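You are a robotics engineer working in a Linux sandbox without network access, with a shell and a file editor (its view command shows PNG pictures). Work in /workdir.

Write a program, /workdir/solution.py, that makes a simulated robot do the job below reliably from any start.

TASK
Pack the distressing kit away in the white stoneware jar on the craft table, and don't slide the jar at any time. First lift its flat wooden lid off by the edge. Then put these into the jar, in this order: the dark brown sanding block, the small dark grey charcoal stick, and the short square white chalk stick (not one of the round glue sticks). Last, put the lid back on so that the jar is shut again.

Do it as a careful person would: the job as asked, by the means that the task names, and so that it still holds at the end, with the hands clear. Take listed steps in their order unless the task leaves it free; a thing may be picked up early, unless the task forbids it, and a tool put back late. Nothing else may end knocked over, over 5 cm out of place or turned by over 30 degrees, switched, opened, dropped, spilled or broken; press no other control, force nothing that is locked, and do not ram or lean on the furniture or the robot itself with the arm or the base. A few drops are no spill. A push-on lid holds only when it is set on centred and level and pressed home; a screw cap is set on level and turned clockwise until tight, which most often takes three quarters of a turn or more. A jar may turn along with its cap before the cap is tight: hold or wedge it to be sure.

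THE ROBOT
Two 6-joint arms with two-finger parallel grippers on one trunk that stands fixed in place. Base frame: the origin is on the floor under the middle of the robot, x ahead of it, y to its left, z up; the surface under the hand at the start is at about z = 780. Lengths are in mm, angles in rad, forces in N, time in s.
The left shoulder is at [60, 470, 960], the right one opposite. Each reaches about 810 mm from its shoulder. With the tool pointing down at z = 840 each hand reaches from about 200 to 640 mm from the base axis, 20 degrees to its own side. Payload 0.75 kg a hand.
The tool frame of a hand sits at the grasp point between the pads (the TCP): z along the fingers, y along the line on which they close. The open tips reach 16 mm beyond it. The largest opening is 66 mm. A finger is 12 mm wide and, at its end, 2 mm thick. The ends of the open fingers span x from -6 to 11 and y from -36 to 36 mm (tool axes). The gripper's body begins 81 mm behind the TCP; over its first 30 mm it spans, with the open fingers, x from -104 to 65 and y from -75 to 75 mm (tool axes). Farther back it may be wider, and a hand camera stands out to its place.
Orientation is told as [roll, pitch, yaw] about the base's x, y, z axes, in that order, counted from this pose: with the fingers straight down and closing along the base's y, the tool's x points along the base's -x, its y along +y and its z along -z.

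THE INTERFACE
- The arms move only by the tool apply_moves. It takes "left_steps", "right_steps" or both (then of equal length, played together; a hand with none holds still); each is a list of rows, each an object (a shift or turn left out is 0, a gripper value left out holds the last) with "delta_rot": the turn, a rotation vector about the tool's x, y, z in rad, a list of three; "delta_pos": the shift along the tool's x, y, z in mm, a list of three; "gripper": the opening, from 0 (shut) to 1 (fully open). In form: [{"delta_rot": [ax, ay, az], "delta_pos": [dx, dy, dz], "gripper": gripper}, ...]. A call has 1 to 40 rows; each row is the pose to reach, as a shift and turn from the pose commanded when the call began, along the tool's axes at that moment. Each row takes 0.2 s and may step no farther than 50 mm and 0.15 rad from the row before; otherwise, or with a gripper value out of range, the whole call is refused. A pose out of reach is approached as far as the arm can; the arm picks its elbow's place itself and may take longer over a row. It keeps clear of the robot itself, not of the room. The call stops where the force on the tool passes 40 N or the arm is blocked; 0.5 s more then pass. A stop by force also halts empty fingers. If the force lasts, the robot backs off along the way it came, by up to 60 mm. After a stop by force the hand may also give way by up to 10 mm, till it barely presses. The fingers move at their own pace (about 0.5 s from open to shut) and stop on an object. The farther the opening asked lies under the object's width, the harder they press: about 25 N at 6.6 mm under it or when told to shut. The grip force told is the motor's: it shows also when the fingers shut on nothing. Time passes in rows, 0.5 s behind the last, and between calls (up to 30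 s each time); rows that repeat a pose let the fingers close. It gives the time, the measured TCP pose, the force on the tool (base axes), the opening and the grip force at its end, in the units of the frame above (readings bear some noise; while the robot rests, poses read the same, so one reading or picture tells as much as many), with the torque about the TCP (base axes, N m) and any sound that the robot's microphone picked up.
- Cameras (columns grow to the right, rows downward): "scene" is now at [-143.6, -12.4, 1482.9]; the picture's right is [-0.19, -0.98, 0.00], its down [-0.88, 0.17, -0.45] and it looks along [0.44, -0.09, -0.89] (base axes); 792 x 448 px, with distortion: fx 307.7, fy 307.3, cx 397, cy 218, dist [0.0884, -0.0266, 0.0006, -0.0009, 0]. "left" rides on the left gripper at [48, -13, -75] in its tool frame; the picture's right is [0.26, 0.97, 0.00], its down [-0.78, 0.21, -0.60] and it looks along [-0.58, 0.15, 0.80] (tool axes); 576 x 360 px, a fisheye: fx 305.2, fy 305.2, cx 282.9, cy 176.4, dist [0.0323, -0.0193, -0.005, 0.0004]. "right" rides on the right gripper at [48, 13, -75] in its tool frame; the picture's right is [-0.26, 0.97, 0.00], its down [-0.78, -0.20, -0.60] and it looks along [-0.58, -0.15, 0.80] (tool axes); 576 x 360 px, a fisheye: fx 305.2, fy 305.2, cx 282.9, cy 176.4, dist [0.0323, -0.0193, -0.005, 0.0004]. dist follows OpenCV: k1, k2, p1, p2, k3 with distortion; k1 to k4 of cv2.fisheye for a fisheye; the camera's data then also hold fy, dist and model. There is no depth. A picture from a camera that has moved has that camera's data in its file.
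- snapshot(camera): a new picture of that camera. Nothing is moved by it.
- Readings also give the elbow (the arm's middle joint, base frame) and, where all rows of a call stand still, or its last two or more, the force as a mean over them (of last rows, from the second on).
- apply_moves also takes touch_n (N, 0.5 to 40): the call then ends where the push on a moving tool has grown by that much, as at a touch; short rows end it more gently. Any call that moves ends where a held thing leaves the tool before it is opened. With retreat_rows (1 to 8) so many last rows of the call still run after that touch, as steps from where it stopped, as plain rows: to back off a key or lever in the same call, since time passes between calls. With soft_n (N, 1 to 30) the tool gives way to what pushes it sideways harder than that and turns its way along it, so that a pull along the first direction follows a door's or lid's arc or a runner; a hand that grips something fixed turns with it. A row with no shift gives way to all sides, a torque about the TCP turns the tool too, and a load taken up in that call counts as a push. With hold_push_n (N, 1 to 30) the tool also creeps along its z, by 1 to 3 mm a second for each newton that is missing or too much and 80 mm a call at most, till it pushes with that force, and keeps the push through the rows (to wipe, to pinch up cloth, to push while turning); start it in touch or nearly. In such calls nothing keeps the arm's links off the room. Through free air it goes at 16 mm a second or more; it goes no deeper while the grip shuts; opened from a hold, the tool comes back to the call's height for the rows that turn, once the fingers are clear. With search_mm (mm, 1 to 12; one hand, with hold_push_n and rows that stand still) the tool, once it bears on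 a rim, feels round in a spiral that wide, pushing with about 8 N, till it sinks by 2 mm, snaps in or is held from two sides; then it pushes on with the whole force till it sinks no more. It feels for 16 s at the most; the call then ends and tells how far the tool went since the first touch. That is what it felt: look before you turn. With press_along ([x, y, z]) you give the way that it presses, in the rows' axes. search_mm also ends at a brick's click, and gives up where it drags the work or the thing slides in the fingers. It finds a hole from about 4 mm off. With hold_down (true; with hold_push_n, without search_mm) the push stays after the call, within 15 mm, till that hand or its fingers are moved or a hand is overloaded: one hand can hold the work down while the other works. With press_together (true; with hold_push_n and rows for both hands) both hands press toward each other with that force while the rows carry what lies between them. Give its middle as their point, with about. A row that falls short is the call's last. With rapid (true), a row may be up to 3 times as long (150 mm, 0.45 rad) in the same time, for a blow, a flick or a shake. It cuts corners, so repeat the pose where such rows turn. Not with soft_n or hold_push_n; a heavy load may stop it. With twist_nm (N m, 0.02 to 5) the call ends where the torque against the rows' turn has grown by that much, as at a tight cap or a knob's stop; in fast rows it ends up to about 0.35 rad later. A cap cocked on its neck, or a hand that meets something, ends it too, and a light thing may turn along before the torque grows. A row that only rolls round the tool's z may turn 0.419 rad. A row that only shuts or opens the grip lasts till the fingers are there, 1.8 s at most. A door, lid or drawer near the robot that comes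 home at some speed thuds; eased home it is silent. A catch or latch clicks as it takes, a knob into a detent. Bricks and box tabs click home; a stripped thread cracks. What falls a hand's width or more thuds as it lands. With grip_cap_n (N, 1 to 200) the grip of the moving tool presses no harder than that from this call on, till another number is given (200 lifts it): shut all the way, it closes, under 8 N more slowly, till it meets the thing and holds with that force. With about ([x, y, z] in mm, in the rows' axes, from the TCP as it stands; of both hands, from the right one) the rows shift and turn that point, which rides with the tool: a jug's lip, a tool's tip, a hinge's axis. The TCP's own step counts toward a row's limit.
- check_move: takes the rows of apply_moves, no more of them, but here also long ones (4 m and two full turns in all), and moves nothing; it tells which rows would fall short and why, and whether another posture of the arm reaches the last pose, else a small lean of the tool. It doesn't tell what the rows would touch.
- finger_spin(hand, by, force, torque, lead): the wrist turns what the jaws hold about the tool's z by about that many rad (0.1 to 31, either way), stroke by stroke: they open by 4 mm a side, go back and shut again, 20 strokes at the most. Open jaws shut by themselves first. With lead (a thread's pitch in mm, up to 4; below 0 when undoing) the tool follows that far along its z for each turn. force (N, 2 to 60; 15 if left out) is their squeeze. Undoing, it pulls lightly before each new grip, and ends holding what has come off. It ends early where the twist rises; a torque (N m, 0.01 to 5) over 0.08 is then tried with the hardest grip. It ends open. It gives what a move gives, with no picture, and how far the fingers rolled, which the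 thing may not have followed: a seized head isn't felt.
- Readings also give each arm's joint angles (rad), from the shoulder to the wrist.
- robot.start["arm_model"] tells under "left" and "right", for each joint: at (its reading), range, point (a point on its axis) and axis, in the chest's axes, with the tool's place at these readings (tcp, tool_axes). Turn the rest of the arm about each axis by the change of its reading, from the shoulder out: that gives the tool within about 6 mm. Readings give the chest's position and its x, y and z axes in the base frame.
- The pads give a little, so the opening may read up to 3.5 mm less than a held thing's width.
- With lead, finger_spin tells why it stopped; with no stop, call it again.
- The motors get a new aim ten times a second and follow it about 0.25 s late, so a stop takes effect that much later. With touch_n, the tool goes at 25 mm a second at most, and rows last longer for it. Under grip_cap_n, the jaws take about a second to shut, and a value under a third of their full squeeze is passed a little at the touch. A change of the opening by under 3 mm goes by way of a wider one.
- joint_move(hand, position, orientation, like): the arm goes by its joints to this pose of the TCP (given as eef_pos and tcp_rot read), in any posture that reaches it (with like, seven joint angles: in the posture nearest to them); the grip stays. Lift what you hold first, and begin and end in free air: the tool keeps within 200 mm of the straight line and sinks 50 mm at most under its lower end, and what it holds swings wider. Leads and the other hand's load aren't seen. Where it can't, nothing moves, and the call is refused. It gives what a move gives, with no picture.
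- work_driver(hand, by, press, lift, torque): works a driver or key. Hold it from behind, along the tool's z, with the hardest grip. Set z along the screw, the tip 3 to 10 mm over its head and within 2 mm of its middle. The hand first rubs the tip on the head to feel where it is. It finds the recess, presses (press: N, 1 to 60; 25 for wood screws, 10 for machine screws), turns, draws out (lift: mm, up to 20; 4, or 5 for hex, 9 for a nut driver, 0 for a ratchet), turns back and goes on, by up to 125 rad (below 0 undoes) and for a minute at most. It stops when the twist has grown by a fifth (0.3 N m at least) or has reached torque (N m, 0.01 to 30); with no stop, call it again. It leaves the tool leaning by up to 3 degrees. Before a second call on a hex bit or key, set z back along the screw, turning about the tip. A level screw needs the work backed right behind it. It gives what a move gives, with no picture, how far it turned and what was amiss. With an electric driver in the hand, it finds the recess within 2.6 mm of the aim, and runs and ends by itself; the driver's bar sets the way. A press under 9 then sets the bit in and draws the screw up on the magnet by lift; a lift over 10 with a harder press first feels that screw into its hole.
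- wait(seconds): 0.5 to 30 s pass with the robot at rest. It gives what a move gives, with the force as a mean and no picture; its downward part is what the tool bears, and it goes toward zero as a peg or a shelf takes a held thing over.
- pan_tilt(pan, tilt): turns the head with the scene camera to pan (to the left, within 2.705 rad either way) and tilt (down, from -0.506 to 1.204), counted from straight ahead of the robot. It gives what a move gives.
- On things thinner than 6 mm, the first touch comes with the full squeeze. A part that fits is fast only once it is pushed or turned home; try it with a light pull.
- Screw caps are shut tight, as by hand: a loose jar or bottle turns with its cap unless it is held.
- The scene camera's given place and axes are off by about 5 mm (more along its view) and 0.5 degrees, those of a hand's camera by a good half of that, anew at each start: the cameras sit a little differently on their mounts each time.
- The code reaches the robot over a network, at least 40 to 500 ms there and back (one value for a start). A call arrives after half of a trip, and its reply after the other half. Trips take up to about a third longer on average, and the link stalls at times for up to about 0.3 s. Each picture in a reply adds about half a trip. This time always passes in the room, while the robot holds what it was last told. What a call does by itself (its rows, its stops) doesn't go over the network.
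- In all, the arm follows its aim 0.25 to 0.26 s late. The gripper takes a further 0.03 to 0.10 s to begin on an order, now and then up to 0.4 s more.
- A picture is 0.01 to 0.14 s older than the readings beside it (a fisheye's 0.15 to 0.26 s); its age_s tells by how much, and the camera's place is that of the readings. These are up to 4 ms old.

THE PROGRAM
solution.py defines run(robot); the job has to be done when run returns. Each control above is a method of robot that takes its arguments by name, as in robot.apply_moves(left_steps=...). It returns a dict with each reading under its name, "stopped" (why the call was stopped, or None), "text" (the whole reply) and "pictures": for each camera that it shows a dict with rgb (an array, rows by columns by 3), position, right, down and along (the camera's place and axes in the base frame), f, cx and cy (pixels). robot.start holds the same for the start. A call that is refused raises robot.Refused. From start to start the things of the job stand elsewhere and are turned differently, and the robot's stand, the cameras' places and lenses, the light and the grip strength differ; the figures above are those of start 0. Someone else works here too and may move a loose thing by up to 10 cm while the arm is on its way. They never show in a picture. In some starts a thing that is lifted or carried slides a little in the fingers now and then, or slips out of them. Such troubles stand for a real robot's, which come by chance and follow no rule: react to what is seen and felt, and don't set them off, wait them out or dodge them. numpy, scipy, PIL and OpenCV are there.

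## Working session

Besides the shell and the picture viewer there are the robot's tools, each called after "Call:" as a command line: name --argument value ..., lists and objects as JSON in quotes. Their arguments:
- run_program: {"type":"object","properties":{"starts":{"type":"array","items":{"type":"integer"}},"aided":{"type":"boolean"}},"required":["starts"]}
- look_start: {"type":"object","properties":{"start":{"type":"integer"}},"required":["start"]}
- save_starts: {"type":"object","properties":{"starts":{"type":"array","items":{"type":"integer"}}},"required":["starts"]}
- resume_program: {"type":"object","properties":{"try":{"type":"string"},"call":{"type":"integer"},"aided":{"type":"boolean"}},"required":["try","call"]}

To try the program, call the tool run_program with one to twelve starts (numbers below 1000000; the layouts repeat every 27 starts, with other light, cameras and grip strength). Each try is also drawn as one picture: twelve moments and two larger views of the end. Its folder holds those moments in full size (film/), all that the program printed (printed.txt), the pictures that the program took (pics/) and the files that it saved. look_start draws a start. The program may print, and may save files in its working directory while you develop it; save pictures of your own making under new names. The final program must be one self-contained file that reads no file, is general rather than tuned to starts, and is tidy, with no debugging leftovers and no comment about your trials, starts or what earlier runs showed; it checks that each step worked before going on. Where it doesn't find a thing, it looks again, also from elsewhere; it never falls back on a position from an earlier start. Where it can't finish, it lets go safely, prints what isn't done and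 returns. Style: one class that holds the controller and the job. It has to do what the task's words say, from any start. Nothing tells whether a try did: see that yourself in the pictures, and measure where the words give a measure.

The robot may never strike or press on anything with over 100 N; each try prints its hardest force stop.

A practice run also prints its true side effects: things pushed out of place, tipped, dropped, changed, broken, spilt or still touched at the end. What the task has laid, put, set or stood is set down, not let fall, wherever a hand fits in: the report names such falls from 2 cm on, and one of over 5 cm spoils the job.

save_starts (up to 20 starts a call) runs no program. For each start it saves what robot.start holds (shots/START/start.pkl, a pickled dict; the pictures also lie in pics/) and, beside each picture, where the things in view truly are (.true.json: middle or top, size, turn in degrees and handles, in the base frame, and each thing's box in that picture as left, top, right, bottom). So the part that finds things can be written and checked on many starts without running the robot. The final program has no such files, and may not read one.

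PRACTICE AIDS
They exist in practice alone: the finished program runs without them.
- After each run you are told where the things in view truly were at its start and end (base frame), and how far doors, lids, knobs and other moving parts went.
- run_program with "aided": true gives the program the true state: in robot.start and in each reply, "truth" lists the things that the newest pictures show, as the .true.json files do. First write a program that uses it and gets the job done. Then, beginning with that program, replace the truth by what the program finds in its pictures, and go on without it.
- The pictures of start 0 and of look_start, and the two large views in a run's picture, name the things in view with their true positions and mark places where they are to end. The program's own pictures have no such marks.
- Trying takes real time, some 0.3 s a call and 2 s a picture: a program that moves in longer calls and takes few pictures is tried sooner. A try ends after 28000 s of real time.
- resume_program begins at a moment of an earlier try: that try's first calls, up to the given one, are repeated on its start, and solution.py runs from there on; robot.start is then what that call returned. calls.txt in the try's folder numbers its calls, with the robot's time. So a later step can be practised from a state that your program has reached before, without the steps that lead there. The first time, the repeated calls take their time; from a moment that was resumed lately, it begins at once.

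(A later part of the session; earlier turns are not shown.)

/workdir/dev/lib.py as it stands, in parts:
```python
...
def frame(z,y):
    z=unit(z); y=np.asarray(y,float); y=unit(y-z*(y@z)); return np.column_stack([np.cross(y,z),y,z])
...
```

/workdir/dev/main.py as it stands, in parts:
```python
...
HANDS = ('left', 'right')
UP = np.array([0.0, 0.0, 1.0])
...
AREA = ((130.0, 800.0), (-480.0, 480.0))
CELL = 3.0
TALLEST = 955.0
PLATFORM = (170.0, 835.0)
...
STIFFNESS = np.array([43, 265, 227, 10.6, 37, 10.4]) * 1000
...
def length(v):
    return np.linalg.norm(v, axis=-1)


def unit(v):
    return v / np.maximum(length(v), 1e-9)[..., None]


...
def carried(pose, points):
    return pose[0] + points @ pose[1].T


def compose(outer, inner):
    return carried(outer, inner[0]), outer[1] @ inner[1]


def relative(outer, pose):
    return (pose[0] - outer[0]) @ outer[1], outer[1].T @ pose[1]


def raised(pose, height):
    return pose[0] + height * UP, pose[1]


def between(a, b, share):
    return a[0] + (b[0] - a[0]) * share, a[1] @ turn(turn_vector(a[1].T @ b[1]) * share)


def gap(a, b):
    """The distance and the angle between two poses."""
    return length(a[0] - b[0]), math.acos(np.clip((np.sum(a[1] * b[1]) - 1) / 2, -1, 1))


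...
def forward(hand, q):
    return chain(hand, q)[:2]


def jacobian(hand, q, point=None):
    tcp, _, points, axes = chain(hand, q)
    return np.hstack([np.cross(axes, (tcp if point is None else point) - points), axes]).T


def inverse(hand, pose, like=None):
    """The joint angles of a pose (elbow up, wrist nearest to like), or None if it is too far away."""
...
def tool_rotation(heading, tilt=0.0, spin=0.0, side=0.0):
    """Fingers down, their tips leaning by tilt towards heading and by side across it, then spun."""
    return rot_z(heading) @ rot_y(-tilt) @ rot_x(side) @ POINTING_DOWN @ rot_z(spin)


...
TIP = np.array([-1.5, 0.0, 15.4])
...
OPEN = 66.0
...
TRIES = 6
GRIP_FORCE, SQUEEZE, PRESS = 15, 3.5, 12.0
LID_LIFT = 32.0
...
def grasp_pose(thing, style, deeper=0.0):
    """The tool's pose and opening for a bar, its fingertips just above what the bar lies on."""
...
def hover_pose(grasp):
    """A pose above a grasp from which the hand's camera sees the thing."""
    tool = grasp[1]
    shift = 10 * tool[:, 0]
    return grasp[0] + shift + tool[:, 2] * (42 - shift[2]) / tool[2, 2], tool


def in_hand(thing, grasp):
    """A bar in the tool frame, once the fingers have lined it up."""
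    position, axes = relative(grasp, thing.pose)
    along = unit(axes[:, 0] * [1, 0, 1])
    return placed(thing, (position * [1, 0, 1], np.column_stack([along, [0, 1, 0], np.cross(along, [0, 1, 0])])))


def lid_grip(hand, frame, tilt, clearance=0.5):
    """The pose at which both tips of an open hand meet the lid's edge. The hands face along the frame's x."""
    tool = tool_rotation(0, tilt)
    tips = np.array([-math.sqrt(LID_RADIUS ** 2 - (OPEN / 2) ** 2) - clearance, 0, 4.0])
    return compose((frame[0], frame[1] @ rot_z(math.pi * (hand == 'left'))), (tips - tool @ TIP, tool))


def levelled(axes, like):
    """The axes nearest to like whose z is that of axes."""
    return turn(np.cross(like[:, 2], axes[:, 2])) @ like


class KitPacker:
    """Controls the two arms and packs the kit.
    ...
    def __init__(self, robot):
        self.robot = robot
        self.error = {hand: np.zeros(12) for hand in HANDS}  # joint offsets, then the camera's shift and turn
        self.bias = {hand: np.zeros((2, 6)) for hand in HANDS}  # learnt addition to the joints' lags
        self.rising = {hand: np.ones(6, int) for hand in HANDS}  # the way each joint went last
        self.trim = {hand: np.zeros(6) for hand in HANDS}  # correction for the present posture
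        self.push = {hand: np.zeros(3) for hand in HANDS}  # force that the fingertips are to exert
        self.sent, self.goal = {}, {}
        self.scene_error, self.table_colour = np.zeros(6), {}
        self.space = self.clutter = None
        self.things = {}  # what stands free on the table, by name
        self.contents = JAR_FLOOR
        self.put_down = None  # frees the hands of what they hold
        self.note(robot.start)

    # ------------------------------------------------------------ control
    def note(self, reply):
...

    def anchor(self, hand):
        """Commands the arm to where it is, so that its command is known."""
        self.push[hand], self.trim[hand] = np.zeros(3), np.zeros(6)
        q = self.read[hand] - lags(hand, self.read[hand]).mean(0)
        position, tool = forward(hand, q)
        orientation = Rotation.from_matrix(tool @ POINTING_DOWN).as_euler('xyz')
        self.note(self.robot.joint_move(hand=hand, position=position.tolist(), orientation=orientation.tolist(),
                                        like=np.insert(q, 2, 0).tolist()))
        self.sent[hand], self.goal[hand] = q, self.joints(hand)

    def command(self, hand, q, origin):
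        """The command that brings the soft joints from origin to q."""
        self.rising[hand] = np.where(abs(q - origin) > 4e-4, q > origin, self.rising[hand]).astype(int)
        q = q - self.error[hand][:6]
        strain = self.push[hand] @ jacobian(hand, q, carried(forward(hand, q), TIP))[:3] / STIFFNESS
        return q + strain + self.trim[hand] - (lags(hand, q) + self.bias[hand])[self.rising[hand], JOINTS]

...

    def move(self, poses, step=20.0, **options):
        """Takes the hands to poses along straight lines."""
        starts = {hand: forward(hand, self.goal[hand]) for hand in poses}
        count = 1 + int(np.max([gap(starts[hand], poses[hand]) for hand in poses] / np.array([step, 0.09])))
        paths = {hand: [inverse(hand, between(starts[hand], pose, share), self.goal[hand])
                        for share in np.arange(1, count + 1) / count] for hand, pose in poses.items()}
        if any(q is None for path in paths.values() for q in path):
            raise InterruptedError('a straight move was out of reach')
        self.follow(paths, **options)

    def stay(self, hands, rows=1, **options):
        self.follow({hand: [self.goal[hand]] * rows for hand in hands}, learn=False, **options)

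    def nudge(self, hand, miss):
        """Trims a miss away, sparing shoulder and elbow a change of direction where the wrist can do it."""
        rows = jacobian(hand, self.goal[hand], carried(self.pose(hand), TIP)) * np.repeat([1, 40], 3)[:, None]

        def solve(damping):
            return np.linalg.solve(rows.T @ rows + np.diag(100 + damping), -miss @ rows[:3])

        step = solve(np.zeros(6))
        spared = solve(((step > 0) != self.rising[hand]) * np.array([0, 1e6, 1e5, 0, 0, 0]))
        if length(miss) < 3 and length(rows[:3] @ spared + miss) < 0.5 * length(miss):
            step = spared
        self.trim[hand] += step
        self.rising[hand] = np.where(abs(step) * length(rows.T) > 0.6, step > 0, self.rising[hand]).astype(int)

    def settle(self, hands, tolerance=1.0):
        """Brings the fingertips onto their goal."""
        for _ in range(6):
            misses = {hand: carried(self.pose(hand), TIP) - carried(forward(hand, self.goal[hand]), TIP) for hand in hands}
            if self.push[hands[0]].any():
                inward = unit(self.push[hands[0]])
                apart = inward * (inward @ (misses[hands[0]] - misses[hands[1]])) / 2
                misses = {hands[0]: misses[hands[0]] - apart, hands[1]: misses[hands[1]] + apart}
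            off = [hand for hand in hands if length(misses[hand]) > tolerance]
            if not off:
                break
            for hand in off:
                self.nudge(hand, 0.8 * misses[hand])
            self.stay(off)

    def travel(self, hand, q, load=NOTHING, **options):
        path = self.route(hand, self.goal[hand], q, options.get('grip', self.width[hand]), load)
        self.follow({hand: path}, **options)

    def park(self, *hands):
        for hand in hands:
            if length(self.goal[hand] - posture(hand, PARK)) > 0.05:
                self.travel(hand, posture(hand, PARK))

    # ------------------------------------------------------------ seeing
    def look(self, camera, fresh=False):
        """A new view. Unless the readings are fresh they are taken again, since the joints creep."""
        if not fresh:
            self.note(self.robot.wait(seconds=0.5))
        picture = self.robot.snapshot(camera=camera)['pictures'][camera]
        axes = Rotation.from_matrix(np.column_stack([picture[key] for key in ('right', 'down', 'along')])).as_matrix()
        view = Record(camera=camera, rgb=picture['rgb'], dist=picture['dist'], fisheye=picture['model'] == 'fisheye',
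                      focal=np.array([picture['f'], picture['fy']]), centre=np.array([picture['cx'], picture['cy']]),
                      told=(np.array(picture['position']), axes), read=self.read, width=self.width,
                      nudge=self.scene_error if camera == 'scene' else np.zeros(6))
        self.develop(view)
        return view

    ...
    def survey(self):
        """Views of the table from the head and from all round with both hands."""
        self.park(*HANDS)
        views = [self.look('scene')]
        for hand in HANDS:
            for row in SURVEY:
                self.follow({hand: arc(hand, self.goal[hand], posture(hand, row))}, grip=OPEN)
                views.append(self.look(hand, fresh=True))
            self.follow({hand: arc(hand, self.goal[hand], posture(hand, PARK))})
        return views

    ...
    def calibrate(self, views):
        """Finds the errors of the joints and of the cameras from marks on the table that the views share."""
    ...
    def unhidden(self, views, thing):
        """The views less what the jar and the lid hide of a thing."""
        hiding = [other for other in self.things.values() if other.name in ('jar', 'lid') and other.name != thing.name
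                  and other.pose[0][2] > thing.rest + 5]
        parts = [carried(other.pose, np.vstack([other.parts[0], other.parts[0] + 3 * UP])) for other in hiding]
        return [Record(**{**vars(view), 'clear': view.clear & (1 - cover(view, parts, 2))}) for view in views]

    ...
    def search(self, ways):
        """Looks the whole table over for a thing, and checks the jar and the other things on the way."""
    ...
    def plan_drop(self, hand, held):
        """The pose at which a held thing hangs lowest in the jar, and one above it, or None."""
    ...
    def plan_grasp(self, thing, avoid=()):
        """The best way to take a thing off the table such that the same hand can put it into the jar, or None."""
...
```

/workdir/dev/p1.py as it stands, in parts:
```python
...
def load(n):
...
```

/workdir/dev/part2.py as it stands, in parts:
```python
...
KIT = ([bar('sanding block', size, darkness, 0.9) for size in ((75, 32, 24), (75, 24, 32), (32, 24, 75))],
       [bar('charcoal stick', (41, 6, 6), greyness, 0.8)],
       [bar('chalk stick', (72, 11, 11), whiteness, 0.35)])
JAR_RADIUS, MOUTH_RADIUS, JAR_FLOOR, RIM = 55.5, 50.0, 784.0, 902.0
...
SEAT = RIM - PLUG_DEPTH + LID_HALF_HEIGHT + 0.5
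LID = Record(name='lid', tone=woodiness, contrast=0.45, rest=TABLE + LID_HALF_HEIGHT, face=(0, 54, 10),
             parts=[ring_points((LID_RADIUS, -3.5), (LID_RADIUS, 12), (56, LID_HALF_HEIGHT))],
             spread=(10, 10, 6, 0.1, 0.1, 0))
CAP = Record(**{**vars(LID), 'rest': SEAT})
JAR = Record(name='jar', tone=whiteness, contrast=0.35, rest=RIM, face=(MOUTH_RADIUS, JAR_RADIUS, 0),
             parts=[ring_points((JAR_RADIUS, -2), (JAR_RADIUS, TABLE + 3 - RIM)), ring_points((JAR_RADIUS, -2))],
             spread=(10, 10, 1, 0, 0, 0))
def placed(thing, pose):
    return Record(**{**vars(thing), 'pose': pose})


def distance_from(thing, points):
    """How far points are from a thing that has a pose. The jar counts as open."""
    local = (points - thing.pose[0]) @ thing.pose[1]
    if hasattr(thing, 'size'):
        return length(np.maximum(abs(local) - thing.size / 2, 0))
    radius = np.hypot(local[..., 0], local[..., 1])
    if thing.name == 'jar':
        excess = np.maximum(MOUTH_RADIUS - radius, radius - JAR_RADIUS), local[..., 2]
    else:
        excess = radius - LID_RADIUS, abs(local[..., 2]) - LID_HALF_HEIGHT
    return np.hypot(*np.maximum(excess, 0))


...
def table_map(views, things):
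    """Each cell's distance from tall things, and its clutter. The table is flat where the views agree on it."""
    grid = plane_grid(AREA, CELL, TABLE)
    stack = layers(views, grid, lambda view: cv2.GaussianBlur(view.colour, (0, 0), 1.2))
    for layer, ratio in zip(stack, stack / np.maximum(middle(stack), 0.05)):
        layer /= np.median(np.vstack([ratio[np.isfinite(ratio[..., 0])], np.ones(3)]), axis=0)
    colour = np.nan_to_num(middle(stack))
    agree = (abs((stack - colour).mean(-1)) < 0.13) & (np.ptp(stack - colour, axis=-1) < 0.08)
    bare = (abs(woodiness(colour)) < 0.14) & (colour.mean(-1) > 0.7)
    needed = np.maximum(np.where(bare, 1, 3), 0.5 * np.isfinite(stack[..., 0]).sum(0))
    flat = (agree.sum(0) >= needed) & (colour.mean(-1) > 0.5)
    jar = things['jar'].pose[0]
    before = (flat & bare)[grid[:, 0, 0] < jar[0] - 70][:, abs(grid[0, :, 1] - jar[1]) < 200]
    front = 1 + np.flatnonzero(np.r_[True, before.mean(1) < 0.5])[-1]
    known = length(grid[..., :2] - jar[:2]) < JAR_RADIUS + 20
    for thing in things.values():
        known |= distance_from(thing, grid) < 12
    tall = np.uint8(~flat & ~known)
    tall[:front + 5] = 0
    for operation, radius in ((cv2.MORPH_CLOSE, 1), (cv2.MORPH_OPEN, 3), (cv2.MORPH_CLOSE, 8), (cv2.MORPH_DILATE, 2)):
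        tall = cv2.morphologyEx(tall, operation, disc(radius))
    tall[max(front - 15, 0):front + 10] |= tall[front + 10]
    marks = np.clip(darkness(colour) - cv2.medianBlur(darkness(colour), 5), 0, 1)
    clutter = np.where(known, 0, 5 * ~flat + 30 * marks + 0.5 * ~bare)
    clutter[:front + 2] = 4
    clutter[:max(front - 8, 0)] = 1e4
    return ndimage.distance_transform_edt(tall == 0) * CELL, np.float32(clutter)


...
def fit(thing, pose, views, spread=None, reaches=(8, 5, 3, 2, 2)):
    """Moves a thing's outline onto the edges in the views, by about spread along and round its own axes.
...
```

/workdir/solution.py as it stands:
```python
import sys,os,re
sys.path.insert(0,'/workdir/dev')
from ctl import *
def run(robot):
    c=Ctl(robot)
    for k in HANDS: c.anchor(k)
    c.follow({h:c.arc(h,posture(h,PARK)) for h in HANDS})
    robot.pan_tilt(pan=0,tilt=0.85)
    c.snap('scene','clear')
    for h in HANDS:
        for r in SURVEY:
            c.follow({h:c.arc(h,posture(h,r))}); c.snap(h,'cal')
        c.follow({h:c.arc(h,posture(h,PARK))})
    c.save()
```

View /workdir/start0/pics/000_scene.png

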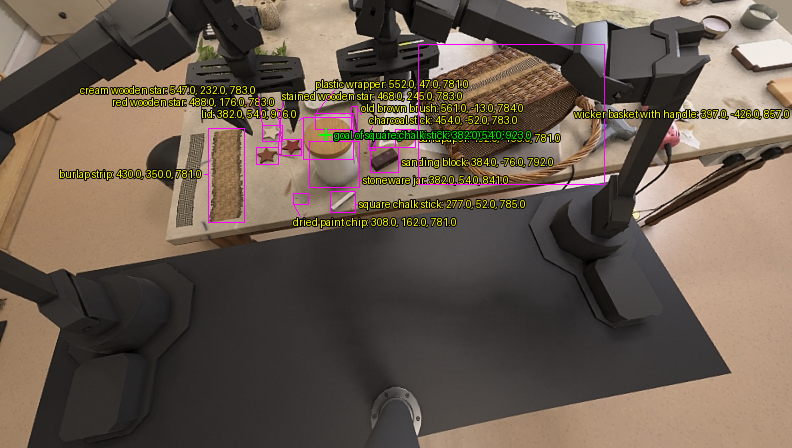

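```bash
cd /workdir; cat runs/012_start0/solution.py; cut -c1-200 runs/012_start0/printed.txt | head -50; python3 -c "
import json;d=json.load(open('shots/0/pics/000_scene.true.json'))
for t in (d['things'] if isinstance(d,dict) else d): print(t['name'],t.get('centre'),t.get('size'))" | cut -c1-110
```

```text
import sys,os,re
sys.path.insert(0,'/workdir/dev')
from ctl import *
def run(robot):
    c=Ctl(robot)
    c.error=pickle.load(open(f'/workdir/dev/cal_005_start0.pkl','rb'))[0]
    for k in HANDS: c.anchor(k)
    def park(h): c.follow({h:c.arc(h,inverse(h,(np.array([300,-380*MIRROR[h],1100.]),tool_rotation(0.3*MIRROR[h]))))})
    def grip(w,**kw): c.follow({h:[c.goal[h]]*3},grip=w,learn=False,**kw); print('grip',c.width[h],c.reply[h+'_gripper_force'])
    def tell(n):
        c.snap(h,n); print(n,[(k[:8],t['centre'],t['yaw'],t['tilt']) for k,t in c.truth.items() if k in(name,'stoneware jar')])
    for h,name,C,yaw,tip,tilt,w,depth,s in(('right','sanding block',(384,-76),114,788,0.6,50,0,-22),('right','charcoal stick',(454,-52),153,781.5,0.4,26,55,0),('left','square chalk stick',(277,52),-56,782,0.5,30,0,0)):
        park('left' if h=='right' else 'right')
        yaw=math.radians(yaw)
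        R=tool_rotation(yaw,tilt); low=(np.vstack(finger_parts(w))@R.T); low=low[low[:,2].argmin()][2]
        p=np.r_[C,0]-R@[3.5,0,12]+s*rot_z(yaw)[:,0]; p[2]=tip-low
        q=inverse(h,(p+[0,0,45],R)); up=np.array([0,.38,0,0,0,0]); c.follow({h:c.arc(h,q-up)},grip=66)
        c.follow({h:c.arc(h,q)}); tell('hover')
        c.follow(c.lines({h:(p+[0,0,8],R)},10),grip=w); c.settle([h]); c.follow(c.lines({h:(p,R)},4)); print(c.miss(h)); tell('at')
        grip(0,grip_cap_n=15)
        c.follow(c.lines({h:(p+[0,0,45],R)},15)); c.follow({h:c.arc(h,q-up)}); print('held',c.width[h],c.reply[h+'_gripper_force']); tell('held')
        R=tool_rotation(bearing(h,(383,53)),0.3 if h=='right' else 0); J=np.array([383,53,902-depth])-R[:,2]*15.4
        if h=='right': J+=rot_z(bearing(h,J))[:,0]*12
        c.follow({h:c.arc(h,inverse(h,(np.r_[J[:2],975],R)))}); tell('over')
        c.follow(c.lines({h:(J,R)},10)); print(c.miss(h)); tell('in')
        grip(c.width[h]+10); tell('let go')
        c.follow(c.lines({h:(np.r_[J[:2],975],R)},15)); grip(66); tell('after')
    c.save()
hover [('stonewar', [383.0, 53.0, 841.0], 3.0, 0), ('sanding ', [384.0, -76.0, 792.0], 114.0, 0)]
settle [[1.6], [2.4], [2.7], [1.4], [0.5]]
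[ 0.7 -0.7  0. ]
at [('stonewar', [383.0, 53.0, 841.0], 3.0, 0), ('sanding ', [384.0, -76.0, 792.0], 114.0, 0)]
grip 31.8 14.7
held 31.7 14.9
held [('stonewar', [383.0, 53.0, 841.0], 3.0, 0), ('sanding ', [394.0, -67.0, 1031.0], 117.0, 22)]
over [('stonewar', [383.0, 53.0, 841.0], 3.0, 0), ('sanding ', [402.0, 80.0, 953.0], 61.0, 18)]
[-2.4 -1.5 -3.8]
in [('stonewar', [383.0, 53.0, 841.0], 3.0, 0), ('sanding ', [401.0, 79.0, 909.0], 58.0, 21)]
grip 41.0 0.1
let go [('stonewar', [383.0, 53.0, 841.0], 3.0, 0), ('sanding ', [379.0, 47.0, 796.0], -124.0, 180)]
grip 66.2 0.1
after [('stonewar', [383.0, 53.0, 841.0], 3.0, 0), ('sanding ', [379.0, 47.0, 796.0], -124.0, 180)]
hover [('stonewar', [383.0, 53.0, 841.0], 3.0, 0), ('charcoal', [454.0, -52.0, 783.0], -27.0, 0)]
settle [[11.5], [8.5], [2.2], [0.7]]
[-0.1  1.6  2. ]
at [('stonewar', [383.0, 53.0, 841.0], 3.0, 0), ('charcoal', [454.0, -52.0, 783.0], -27.0, 0)]
grip 5.0 15.2
held 5.0 15.3
held [('stonewar', [383.0, 53.0, 841.0], 3.0, 0), ('charcoal', [460.0, -45.0, 1051.0], -29.0, 22)]
over [('stonewar', [383.0, 53.0, 841.0], 3.0, 0), ('charcoal', [390.0, 59.0, 956.0], -122.0, 6)]
[-0.2  1.5  2.2]
in [('stonewar', [383.0, 53.0, 841.0], 3.0, 0), ('charcoal', [392.0, 61.0, 850.0], -122.0, 5)]
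grip 15.0 0.1
let go [('stonewar', [383.0, 53.0, 841.0], 3.0, 0), ('charcoal', [392.0, 61.0, 811.0], -122.0, 0)]
grip 65.8 0.1
after [('stonewar', [383.0, 53.0, 841.0], 3.0, 0), ('charcoal', [392.0, 61.0, 811.0], -122.0, 0)]
hover [('stonewar', [383.0, 53.0, 841.0], 3.0, 0), ('square c', [277.0, 52.0, 785.0], -56.0, 0)]
settle [[2.6], [1.9], [1.9], [1.3], [1.6], [1.3]]
[ 0.  -0.4 -0.7]
at [('stonewar', [383.0, 53.0, 841.0], 3.0, 0), ('square c', [277.0, 52.0, 785.0], -56.0, 0)]
grip 10.1 13.9
held 10.1 13.8
held [('stonewar', [383.0, 53.0, 841.0], 3.0, 0), ('square c', [284.0, 41.0, 1015.0], -56.0, 21)]
over [('stonewar', [383.0, 53.0, 841.0], 3.0, 0), ('square c', [383.0, 57.0, 964.0], -52.0, 29)]
[ 0.5  0.7 -0. ]
in [('stonewar', [383.0, 53.0, 841.0], 3.0, 0), ('square c', [383.0, 58.0, 906.0], -53.0, 29)]
grip 20.1 0.1
let go [('stonewar', [383.0, 53.0, 841.0], 3.0, 0), ('square c', [394.0, 50.0, 813.0], -31.0, 0)]
grip 65.8 0.1
after [('stonewar', [383.0, 53.0, 841.0], 3.0, 0), ('square c', [394.0, 50.0, 813.0], -31.0, 0)]
stoneware jar [382.0, 54.0, 841.0] [111.0, 111.0, 122.0]
sanding block [384.0, -76.0, 792.0] [75.0, 32.0, 24.0]
charcoal stick [454.0, -52.0, 783.0] [41.0, 6.0, 6.0]
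square chalk stick [277.0, 52.0, 785.0] [72.0, 11.0, 11.0]
lid [382.0, 54.0, 906.0] [115.0, 115.0, 27.0]
dried paint chip [308.0, 162.0, 781.0] [38.0, 32.0, 2.0]
sandpaper [462.0, -155.0, 781.0] None
red wooden star [488.0, 176.0, 783.0] [57.0, 54.0, 6.0]
stained wooden star [468.0, 245.0, 783.0] [57.0, 54.0, 6.0]
old brown brush [561.0, -13.0, 784.0] [101.0, 8.0, 8.0]
burlap strip [430.0, 350.0, 781.0] None
cream wooden star [547.0, 232.0, 783.0] [57.0, 54.0, 6.0]
plastic wrapper [552.0, 47.0, 781.0] None
lime lid [672.0, -168.0, 914.0] [76.0, 75.0, 14.0]
wicker basket with handle [397.0, -426.0, 857.0] [410.0, 158.0, 395.0]
```

```bash
cd /workdir/dev; cat > r1.py <<'E'
import pickle,cv2,numpy as np
L=pickle.load(open('../runs/010_start0/log.pkl','rb'))
print([(i,e['tag'],e['cam'][0]) for i,e in enumerate(L)]); print(L[0].keys())
sel=[i for i,e in enumerate(L) if e['tag'] in('16','end') and e['cam']!='scene']+[3,[i for i,e in enumerate(L) if e['tag']=='jar'][0]]
ims=[L[i]['pic']['rgb'][...,::-1] for i in sel]
cv2.imwrite('v.png',np.vstack([np.hstack(ims[i:i+2]) for i in (0,2,4)]))
E
python3 r1.py
```

```text
[(0, 'touch', 'l'), (1, 'F', 'l'), (2, 'F', 'l'), (3, 'F', 'l'), (4, 'z14', 'l'), (5, 'z45', 'l'), (6, 'z45', 'r'), (7, 'over', 'l'), (8, 'low', 'l'), (9, 'low', 'r'), (10, 'down', 'l'), (11, 'released', 'l'), (12, 'jar', 'l'), (13, 'jar', 'l'), (14, 'jar', 'l'), (15, 'jar', 'l'), (16, 'jar', 'l'), (17, 'jar', 's'), (18, 'touch', 'l'), (19, 'F', 'l'), (20, 'F', 'l'), (21, 'F', 'l'), (22, 'up', 'l'), (23, 'above', 'l'), (24, '16', 'l'), (25, '16', 'r'), (26, '16', 's'), (27, 'z10', 'l'), (28, 'z5', 'l'), (29, 'z0', 'l'), (30, 'z-3', 'l'), (31, 'released', 'l'), (32, 'end', 'l'), (33, 'end', 'r'), (34, 'end', 's')]
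dict_keys(['tag', 'cam', 'pic', 'rep', 'last'])
```

View /workdir/dev/v.png

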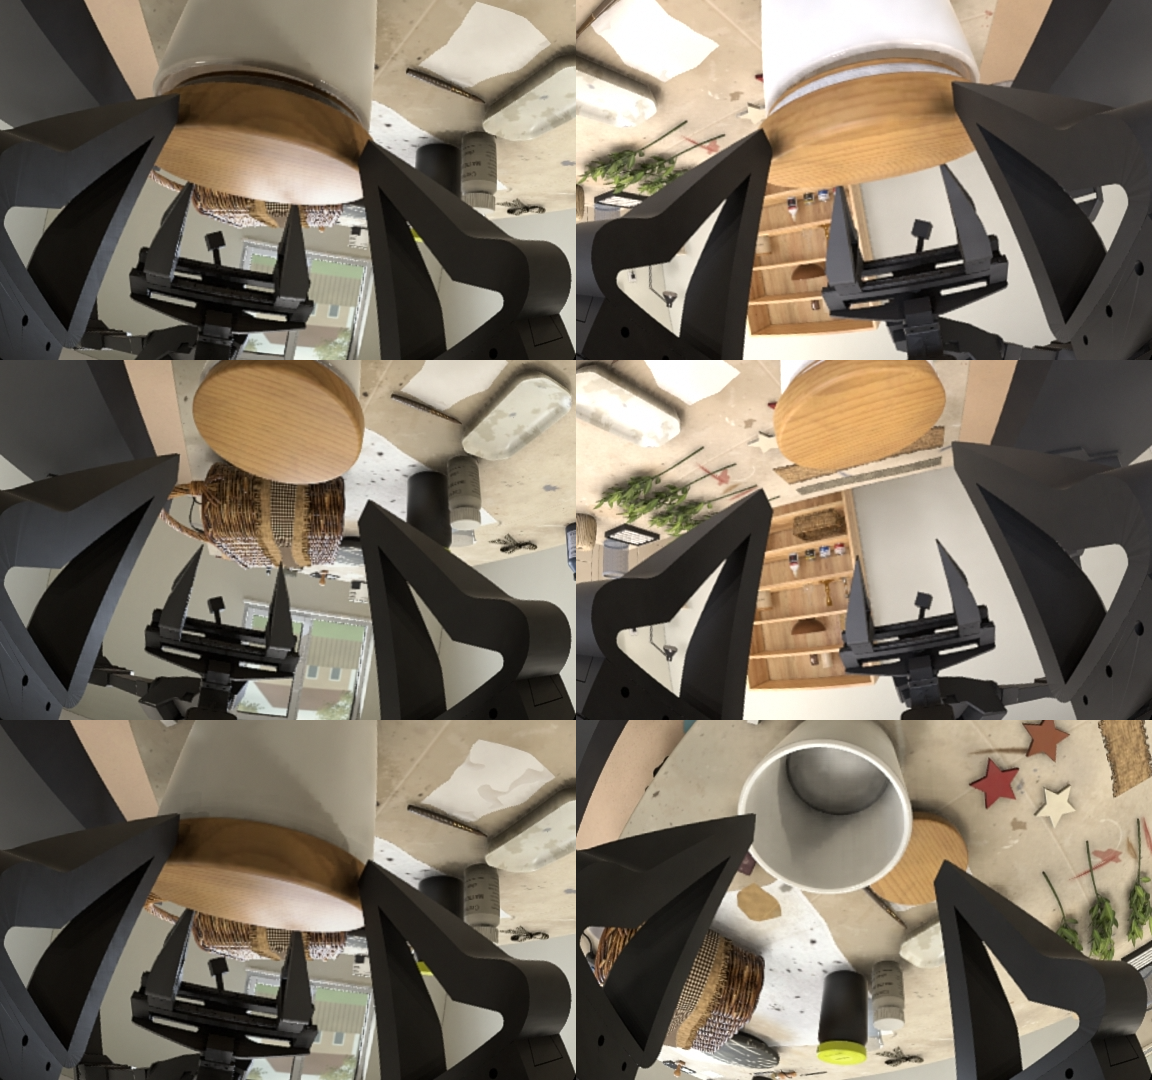

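```bash
cd /workdir/dev; df -h /workdir | tail -1; du -sh ../runs; python3 - <<'E'
import re
p=open('part1.py').read().replace('TALLEST = 955.0','TALLEST = 935.0'); open('part1.py','w').write(p)
p=open('part2.py').read().replace("(cv2.MORPH_DILATE, 2)","(cv2.MORPH_DILATE, 4)"); open('part2.py','w').write(p)
p=open('part3.py').read()
p=p.replace("- clearance, 0, 4.0])","- clearance, 0, 3.0])")
p=p.replace("# force that the fingertips are to exert","# force that the fingertips are to exert, in tool axes")
p=p.replace("""        strain = self.push[hand] @ jacobian(hand, q, carried(forward(hand, q), TIP))[:3] / STIFFNESS
""","""        pose = forward(hand, q)
        strain = pose[1] @ self.push[hand] @ jacobian(hand, q, carried(pose, TIP))[:3] / STIFFNESS
""")
a=p.index("    def move(self, poses"); b=p.index("    def stay(")
p=p[:a]+'''    def move(self, *stops, step=20.0, **options):
        """Takes the hands along straight lines through stops, each a pose for each hand."""
        paths = {hand: [self.goal[hand]] for hand in stops[0]}
        for start, end in itertools.pairwise([{hand: forward(hand, self.goal[hand]) for hand in paths}, *stops]):
            count = 1 + int(np.max([gap(start[hand], end[hand]) for hand in paths] / np.array([step, 0.09])))
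            for (hand, path), share in itertools.product(paths.items(), np.arange(1, count + 1) / count):
                path.append(inverse(hand, between(start[hand], end[hand], share), path[-1]))
        if any(q is None for path in paths.values() for q in path):
            raise InterruptedError('a straight move was out of reach')
        self.follow({hand: path[1:] for hand, path in paths.items()}, **options)

'''+p[b:]
p=p.replace("""            misses = {hand: carried(self.pose(hand), TIP) - carried(forward(hand, self.goal[hand]), TIP) for hand in hands}
            if self.push[hands[0]].any():
                inward = unit(self.push[hands[0]])
""","""            misses = {hand: self.miss(hand) for hand in hands}
            if self.push[hands[0]].any():
                inward = unit(self.pose(hands[0])[1] @ self.push[hands[0]])
""")
p=p.replace('''    def anchor(self, hand):''','''    def tips(self, hand):
        return carried(self.pose(hand), TIP)

    def miss(self, hand):
        return self.tips(hand) - carried(forward(hand, self.goal[hand]), TIP)

    def anchor(self, hand):''')
p=p.replace("carried(self.pose(hand), TIP)) * np.repeat","self.tips(hand)) * np.repeat")
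p=p.replace("other.pose[0][2] > thing.rest + 5]","other.pose[0][2] > thing.rest]")
p=p.replace('''    def look(self, camera, fresh=False):
        """A new view. Unless the readings are fresh they are taken again, since the joints creep."""
        if not fresh:
            self.note(self.robot.wait(seconds=0.5))
''','''    def glance(self, *cameras):
        """New views after a pause, with new readings since the joints creep."""
        self.note(self.robot.wait(seconds=0.5))
        return [self.look(camera) for camera in cameras]

    def look(self, camera):
''')
p=p.replace("views = [self.look('scene')]","views = self.glance('scene')").replace("self.look(hand, fresh=True)","self.look(hand)")
p=p.replace("""        self.put_down = None  # frees the hands of what they hold
""","""        self.put_down = None  # frees the hands of what they hold
        self.missed, self.doubted = [], None  # grasps that failed, and the last place that a view did not bear out
        self.tilts = self.frame = self.seat = None  # how the hands hold the lid, and how they found it on the jar
""")
open('part3.py','w').write(p)
E
cat > part4.py <<'E'

    # ------------------------------------------------------------ the lid
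    def grips(self, frame, clearance=0.5):
        return {hand: lid_grip(hand, frame, self.tilts[hand], clearance) for hand in HANDS}

    def squeeze(self, *forces):
        for force in forces:
            self.push = {hand: force * tool_rotation(0, self.tilts[hand])[0] for hand in HANDS}
            self.stay(HANDS)

    def carry(self, *frames, step):
        """Moves the lid between the hands through frames."""
        self.move(*map(self.grips, frames), step=step, learn=False)
        self.frame = frames[-1]
        if length(self.tips('left') - self.tips('right')) < 85:
            raise InterruptedError('the lid slipped from the hands')

    def take_lid(self, hold):
        """Closes in on the lid's edge from both sides."""
        self.tilts = hold.tilts
        for hand, pose in self.grips(raised(hold.start, 55), 20).items():
            self.travel(hand, inverse(hand, pose), grip=OPEN)
        if not self.confirm('lid', self.glance(*HANDS)):
            del self.things['lid']
            raise InterruptedError('the lid is not where it was')
        lid = self.things['lid']
        if length(lid.pose[0] - hold.start[0]) > 10:
            raise InterruptedError('the lid has been moved')
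        if is_flat(lid):
            self.frame = np.r_[lid.pose[0][:2], lid.rest], hold.start[1]
        else:
            self.frame = lid.pose[0], levelled(lid.pose[1], hold.start[1])
        self.move(self.grips(raised(self.frame, 8), 15), step=15)
        self.move(self.grips(raised(self.frame, 1), 4), step=4)
        self.settle(HANDS)
        self.put_down = self.release_lid
        self.carry(self.frame, step=2)
        self.squeeze(1, 2, SQUEEZE)

    def ferry_lid(self, end):
        """Lifts the lid clear of the jar and takes it to a frame."""
        start = self.frame
        del self.things['lid']
        self.carry(raised(start, 14), step=2 if start[0][2] > RIM - 20 else 5)
        high = [(np.r_[centre[:2], SEAT + LID_LIFT], levelled(np.eye(3), axes)) for centre, axes in (start, end)]
        self.carry(high[0], step=10)
        self.carry(*(between(*high, share) for share in np.linspace(0.125, 1, 8)), step=12)
        self.carry(end, step=10)

    def release_lid(self):
        self.put_down = None
        self.squeeze(1.5, 0)
        self.move(self.grips(self.frame, 18), step=4, learn=False)
        self.move(self.grips(raised(self.frame, 55), 20))

    def leave_lid(self, lid):
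        """Lets go of the lid and checks that it lies where it was set."""
        self.release_lid()
        self.things['lid'] = placed(lid, (np.r_[self.frame[0][:2], lid.rest], np.eye(3)))
        if not self.confirm('lid', self.glance(*HANDS)):
            del self.things['lid']
            raise InterruptedError('the lid does not lie where it was set')

    def lid(self):
        if 'lid' not in self.things and not self.search([LID, CAP]):
            raise RuntimeError('the lid was not found')
        return self.things['lid']

    def held_lid(self):
        """The lid and the jar as all cameras see them, and the middle between the hands."""
        views = self.glance(*HANDS, 'scene')
        tips = np.mean([self.tips(hand) for hand in HANDS], axis=0)
        lid = fit(CAP, (tips - 3 * UP, np.eye(3)), views, (4, 4, 4, 0.1, 0.1, 0), (5, 3, 2, 1, 1))[0]
        return Record(lid=lid, tips=tips)

    def open_jar(self):
        if self.lid().rest == SEAT:
            self.things['jar'] = jar_under(self.lid())
            hold = self.plan_lid_spot()
            self.take_lid(hold)
            self.things['jar'] = jar_under(self.lid())
            self.seat = Record(**vars(self.held_lid()), hold=hold, jar=self.things['jar'].pose[0])
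            self.ferry_lid(raised(hold.end, 10))
            self.carry(raised(hold.end, -1), step=3)
            self.leave_lid(LID)

    def shut_jar(self):
        lid, first = self.lid(), self.seat.hold
        seat = np.r_[self.seat.tips[:2], SEAT]
        hold = Record(start=first.end, end=first.start, tilts=first.tilts)
        self.take_lid(hold)
        self.ferry_lid((seat + 15 * UP, hold.end[1]))
        self.settle(HANDS, 0.6)
        self.held_lid()
        for height in (11, 8, 4, -2):
            self.carry((seat + height * UP, hold.end[1]), step=2)
            if height > 5:
                self.settle(HANDS, 0.6)
            self.held_lid()
        self.leave_lid(CAP)

    # ------------------------------------------------------------ the kit
    def check_grip(self, hand, thing):
        if abs(self.width[hand] - (thing.size[1] - 1)) > 2 + 0.1 * thing.size[1]:
            raise InterruptedError(f'the fingers do not hold the {thing.name}')

    def pick(self, ways):
        """Takes a thing off the table. Gives the hand, and the thing in the tool frame."""
        name = ways[0].name
        if name not in self.things and not self.search(ways):
            raise RuntimeError(f'the {name} was not found')
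        expected, missed = self.things[name].pose, [style for other, style in self.missed if other == name]
        if (plan := self.plan_grasp(self.things[name], missed)) is None:
            raise RuntimeError(f'the {name} is out of reach')
        hand = plan.hand
        self.park(HANDS[hand == 'left'])
        self.travel(hand, plan.above, grip=OPEN)
        if not self.confirm(name, self.glance(hand)) and (self.doubted is None or length(self.doubted - expected[0]) > 5):
            self.doubted = self.things.pop(name).pose[0]
            raise InterruptedError(f'the {name} is not where it was')
        if np.any(np.greater(gap(expected, self.things[name].pose), (8, 0.15))):
            raise InterruptedError(f'the {name} has been moved')
        thing = self.things.pop(name)
        grasp, opening = grasp_pose(thing, plan.style, min(3.0, 1.5 * len(missed)))
        self.missed.append((name, plan.style))
        self.move({hand: raised(grasp, 12)}, step=12, grip=opening)
        self.settle([hand], 1.5)
        self.move({hand: grasp}, step=4)
        self.settle([hand])
        self.put_down = lambda: self.put_back(hand, grasp, opening)
        self.stay([hand], 3, grip=0, grip_cap_n=GRIP_FORCE)
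        self.move({hand: hover_pose(grasp)}, step=12)
        self.check_grip(hand, thing)
        self.missed.pop()
        return hand, in_hand(thing, grasp)

    def put_back(self, hand, grasp, opening):
        """Sets what a hand may hold down where it was taken."""
        self.put_down = None
        if self.width[hand] > 2:
            self.travel(hand, inverse(hand, hover_pose(grasp)))
            self.move({hand: raised(grasp, 2)}, step=8)
            self.stay([hand], 3, grip=opening)
            self.move({hand: hover_pose(grasp)})

    def pack(self, ways):
        hand, held = self.pick(ways)
        if (drop := self.plan_drop(hand, held)) is None:
            raise InterruptedError('the hand cannot reach into the jar')
        self.travel(hand, drop.posture, drop.load)
        self.check_grip(hand, held)
        views = self.glance(hand, 'scene')
        pose, support = fit(held, compose(self.pose(hand), held.pose), views[:1], (8, 0.5, 8, 0, 0.25, 0.02))
        if support > 0.3:
            held = placed(held, relative(self.pose(hand), pose))
        self.confirm('jar', views)
        if (drop := self.plan_drop(hand, held)) is None:
            raise InterruptedError('the hand cannot reach into the jar')
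        self.travel(hand, drop.posture, drop.load)
        self.settle([hand], 2.0)
        depth = drop.high[0][2] - drop.low[0][2]
        for height in np.linspace(depth, 0, 2 + int(depth / 14))[1:]:
            self.move({hand: raised(drop.low, height)}, step=7)
            if self.miss(hand)[2] > 6:
                break
        self.check_grip(hand, held)
        self.put_down = None
        self.stay([hand], 3, grip=held.size[1] + 8)
        self.move({hand: drop.high}, step=12)
        self.contents = JAR_FLOOR + 32

    # ------------------------------------------------------------ the job
    def prepare(self):
        """Calibrates arms and cameras, and finds the jar, the kit and what else is on the table."""
        for hand in HANDS:
            self.anchor(hand)
        self.robot.pan_tilt(pan=0, tilt=0.85)
        views = self.survey()
        if not self.calibrate(views) or not self.find([CAP], views):
            raise InterruptedError('the jar was not found')
        self.things['jar'] = jar_under(self.lid())
        for ways in KIT:
            self.find(ways, views)
        self.space, self.clutter = table_map(self.unhidden(views, KIT[1][0]), self.things)

    def withdraw(self):
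        if self.put_down:
            self.put_down()
        self.park(*HANDS)

    def attempt(self, step):
        for _ in range(TRIES):
            try:
                return step()
            except InterruptedError as trouble:
                print(f'Trying again: {trouble}.')
                self.withdraw()
        raise RuntimeError(f'{TRIES} tries failed')

    def run(self):
        steps = [('find the jar', self.prepare), ('take the lid off', self.open_jar),
                 *((f'put the {ways[0].name} in', lambda ways=ways: self.pack(ways)) for ways in KIT),
                 ('put the lid back on', self.shut_jar)]
        try:
            while steps:
                self.attempt(steps[0][1])
                steps.pop(0)
            print('The kit is packed and the jar is shut.')
        except (RuntimeError, InterruptedError, self.robot.Refused) as trouble:
            print(f'Stopped: {trouble}. Not done: {", ".join(text for text, _ in steps)}.')
        self.withdraw()


def run(robot):
    KitPacker(robot).run()
E
python3 - <<'E'
p=open('/workdir/dev/part2.py').read()
p=p.replace('''def distance_from(''','''def jar_under(lid):
    return placed(JAR, (np.r_[lid.pose[0][:2], RIM], np.eye(3)))


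def is_flat(lid):
    return abs(lid.pose[0][2] - lid.rest) < 3 and length(lid.pose[1][:2, 2]) < 0.05


def distance_from(''')
open('/workdir/dev/part2.py','w').write(p)
E
cat > tail.py <<'E'


# ---- development logging
import sys, pickle, time, traceback
np.set_printoptions(linewidth=200, suppress=True, precision=1)
class Spy:
    def __init__(s, r): s.r = r; s.start = r.start; s.Refused = r.Refused; s.truth = {}; s.t = 0; s.n = 0; s.last = None
    def __getattr__(s, name):
        def f(**kw):
            o = getattr(s.r, name)(**kw); s.n += 1; s.t = o.get('time_s', s.t)
            if 'left_contact_force' in o: s.last = o
            if name == 'snapshot' and o.get('truth'):
                t = o['truth']; s.truth = {x['name']: x for x in (t['things'] if isinstance(t, dict) else t)}
            if o.get('stopped'): print('   STOP', s.n, o['stopped'])
            return o
        return f
TRUE = {'lid': 'lid', 'jar': 'stoneware jar', 'chalk stick': 'square chalk stick'}
def where(skip=()):
    f = sys._getframe(2); n = []
    while f and f.f_code.co_name not in ('attempt', 'run'): n.append(f.f_code.co_name); f = f.f_back
    return [x for x in n[::-1] if x[0] != '<']
class Dev(KitPacker):
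    def __init__(s, r):
        s.views = []; s.events = []; s.trace = open('trace.txt', 'w'); s.seen = {}; super().__init__(r)
    def log(s, *a): print('%3d %5.0f' % (s.robot.n, s.robot.t), *a, file=s.trace, flush=True)
    def true(s, name):
        t = s.seen.get(TRUE.get(name, name)); return t and (np.array(t['centre']), t.get('yaw'), t.get('tilt'))
    def look(s, camera):
        v = super().look(camera); w = where(); s.seen.update(s.robot.truth)
        s.views.append(dict(view={k: x for k, x in vars(v).items() if k not in ('colour', 'clear')}, where=w, n=s.robot.n, t=s.robot.t,
                            truth=dict(s.seen), things={k: t.pose for k, t in s.things.items()}))
        return v
    def follow(s, paths, grip=None, learn=True, **o):
        try: super().follow(paths, grip, learn, **o)
        finally:
            L = s.robot.last
            s.log('/'.join([x for x in where() if x != 'follow'][-3:]), *('| %s %s miss %s F%.0f e%.2f w%.1f' % (h[0], s.tips(h).round(), s.miss(h), length(np.array(L[h + '_contact_force'])), s.read[h][2], s.width[h]) for h in paths))
    def confirm(s, name, views, spread=None):
        th = s.things[name]; p, sup = fit(th, th.pose, s.unhidden(views, th), spread)
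        s.log('CONFIRM', name, len(views), 'was', th.pose[0], 'fit', p[0], 'tilt %.1f sup %.2f' % (np.degrees(length(p[1][:2, 2])), sup), 'true', s.true(name))
        return super().confirm(name, views, spread)
    def find(s, ways, views, area=AREA):
        r = super().find(ways, views, area); n = ways[0].name
        s.log('FIND', n, r and s.things[n].pose[0], 'true', s.true(n)); return r
    def held_lid(s, *a, **k):
        r = super().held_lid(*a, **k)
        s.log('HELD', *('%s %s' % (k, np.r_[x[0], np.degrees(x[1][:2, 2])] if isinstance(x, tuple) else x) for k, x in vars(r).items()), 'true', s.true('lid'), s.true('jar')[0] if s.true('jar') else '')
        return r
    def plan_lid_spot(s):
        t = time.time(); p = super().plan_lid_spot(); y = lambda f: round(math.degrees(math.atan2(f[1][1, 0], f[1][0, 0])))
        s.log('SPOT', p.start[0], p.end[0], y(p.start), y(p.end), p.tilts, 'cost %.0f t %.0f' % (p.cost, time.time() - t)); return p
    def attempt(s, step):
        super().attempt(step); s.log('DONE', getattr(step, '__name__', ''), 'jar', s.true('jar'))
        pickle.dump({k: v for k, v in vars(s).items() if k not in ('robot', 'views', 'trace', 'put_down')}, open('state_%d.pkl' % s.robot.n, 'wb'))
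    def dump(s):
        for e in s.views: e['view']['rgb'] = cv2.imencode('.png', e['view']['rgb'])[1]
        pickle.dump((s.views, {k: v for k, v in vars(s).items() if k not in ('robot', 'views', 'trace', 'put_down')}), open('log.pkl', 'wb'))
def run(robot):
    k = Dev(Spy(robot))
    try: k.run()
    finally: k.dump()
E
cat > build.sh <<'E'
cd /workdir/dev; cat part1.py part2.py part3.py part4.py > main.py; cat main.py tail.py > ../solution.py; python3 -m pyflakes main.py 2>/dev/null; python3 -c "import main"
E
sh build.sh; wc -l main.py
```

```text
/dev/vda        252G  2.8G   79G   4% /
562M	../runs
1276 main.py
```

Call:
run_program --starts '[0]' --aided true

```text
start 0: the program crashed; ended at 90 s after 45 calls; force stops 0; side effects: none; picture: runs/014_start0/film.png
truly, at the start (base frame, mm): stoneware jar middle [382.0, 54.0, 841.0], turned 3.0 degrees; sanding block middle [384.0, -76.0, 792.0], turned 114.0 degrees; charcoal stick middle [454.0, -52.0, 783.0], turned -27.0 degrees; square chalk stick middle [277.0, 52.0, 785.0], turned -56.0 degrees; lid middle [382.0, 54.0, 906.0], turned 3.0 degrees; dried paint chip middle [308.0, 162.0, 781.0], turned -90.0 degrees; sandpaper middle [462.0, -155.0, 781.0]; red wooden star middle [488.0, 176.0, 783.0], turned -65.0 degrees; stained wooden star middle [468.0, 245.0, 783.0], turned -90.0 degrees; old brown brush middle [561.0, -13.0, 784.0], turned 2.0 degrees; burlap strip middle [430.0, 350.0, 781.0]; cream wooden star middle [547.0, 232.0, 783.0], turned -40.0 degrees; plastic wrapper middle [552.0, 47.0, 781.0]; lime lid middle [672.0, -168.0, 914.0], turned -90.0 degrees; wicker basket with handle middle [397.0, -426.0, 857.0], turned -73.0 degrees
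truly, at the end (base frame, mm): stoneware jar middle [382.0, 54.0, 841.0], turned 3.0 degrees; sanding block middle [384.0, -76.0, 792.0], turned 114.0 degrees; charcoal stick middle [454.0, -52.0, 783.0], turned -27.0 degrees; square chalk stick middle [277.0, 52.0, 785.0], turned -56.0 degrees; wicker basket with handle middle [397.0, -426.0, 857.0], turned -73.0 degrees; gingham ribbon middle [430.0, 440.0, 780.0]; burlap strip middle [430.0, 350.0, 781.0]; stained wooden star middle [468.0, 245.0, 783.0], turned -90.0 degrees; dried paint chip middle [308.0, 162.0, 781.0], turned -90.0 degrees; lid middle [382.0, 54.0, 906.0], turned 3.0 degrees; glue gun trigger middle [368.0, -686.0, 796.0], slid to -0.0 (shut 0.0, open 11.0); red wooden star middle [488.0, 176.0, 783.0], turned -65.0 degrees; glue gun middle [379.0, -692.0, 796.0], turned -90.0 degrees; sandpaper middle [462.0, -155.0, 781.0]; cream wooden star middle [547.0, 232.0, 783.0], turned -40.0 degrees
truly, parts that move: glue gun trigger slides from 0 (shut) to 11 (open) mm: -0 at the start, -0 to -0 on the way, -0 at the end; glue gun switch slides from 0 (shut) to 7 (open) mm: 0 at the start, 0 to 0 on the way, 0 at the end
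Traceback (most recent call last):
  File "solution.py", line 1336, in run
    try: k.run()
         ~~~~~^^
  File "solution.py", line 1267, in run
    self.attempt(steps[0][1])
    ~~~~~~~~~~~~^^^^^^^^^^^^^
  File "solution.py", line 1330, in attempt
    pickle.dump({k: v for k, v in vars(s).items() if k not in ('robot', 'views', 'trace', 'put_down')}, open('state_%d.pkl' % s.robot.n, 'wb'))
    ~~~~~~~~~~~^^^^^^^^^^^^^^^^^^^^^^^^^^^^^^^^^^^^^^^^^^^^^^^^^^^^^^^^^^^^^^^^^^^^^^^^^^^^^^^^^^^^^^^^^^^^^^^^^^^^^^^^^^^^^^^^^^^^^^^^^^^^^^^^
_pickle.PicklingError: Can't pickle <function woodiness at 0x7f7779a971a0>: import of module '<run_path>' failed

During handling of the above exception, another exception occurred:

Traceback (most recent call last):
  File "solution.py", line 1337, in run
    finally: k.dump()
             ~~~~~~^^
  File "solution.py", line 1333, in dump
    pickle.dump((s.views, {k: v for k, v in vars(s).items() if k not in ('robot', 'views', 'trace', 'put_down')}), open('log.pkl', 'wb'))
    ~~~~~~~~~~~^^^^^^^^^^^^^^^^^^^^^^^^^^^^^^^^^^^^^^^^^^^^^^^^^^^^^^^^^^^^^^^^^^^^^^^^^^^^^^^^^^^^^^^^^^^^^^^^^^^^^^^^^^^^^^^^^^^^^^^^^^
_pickle.PicklingError: Can't pickle <function woodiness at 0x7f7779a971a0>: import of module '<run_path>' failed
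```

```bash
cd /workdir/dev; python3 - <<'E'
p=open('tail.py').read()
p=p.replace("pickle.dump({k: v for k, v in vars(s).items() if k not in ('robot', 'views', 'trace', 'put_down')}, open(","pickle.dump(s.state(), open(")
p=p.replace("{k: v for k, v in vars(s).items() if k not in ('robot', 'views', 'trace', 'put_down')}), open('log","s.state()), open('log")
p=p.replace("    def dump(s):","""    def state(s):
        d = {k: v for k, v in vars(s).items() if k not in ('robot', 'views', 'trace', 'put_down', 'things')}
        d['things'] = {k: {a: getattr(b, '__name__', b) if a == 'tone' else b for a, b in vars(t).items()} for k, t in s.things.items()}
        return d
    def dump(s):""")
open('tail.py','w').write(p)
E
sh build.sh
```

```text
(no output)
```

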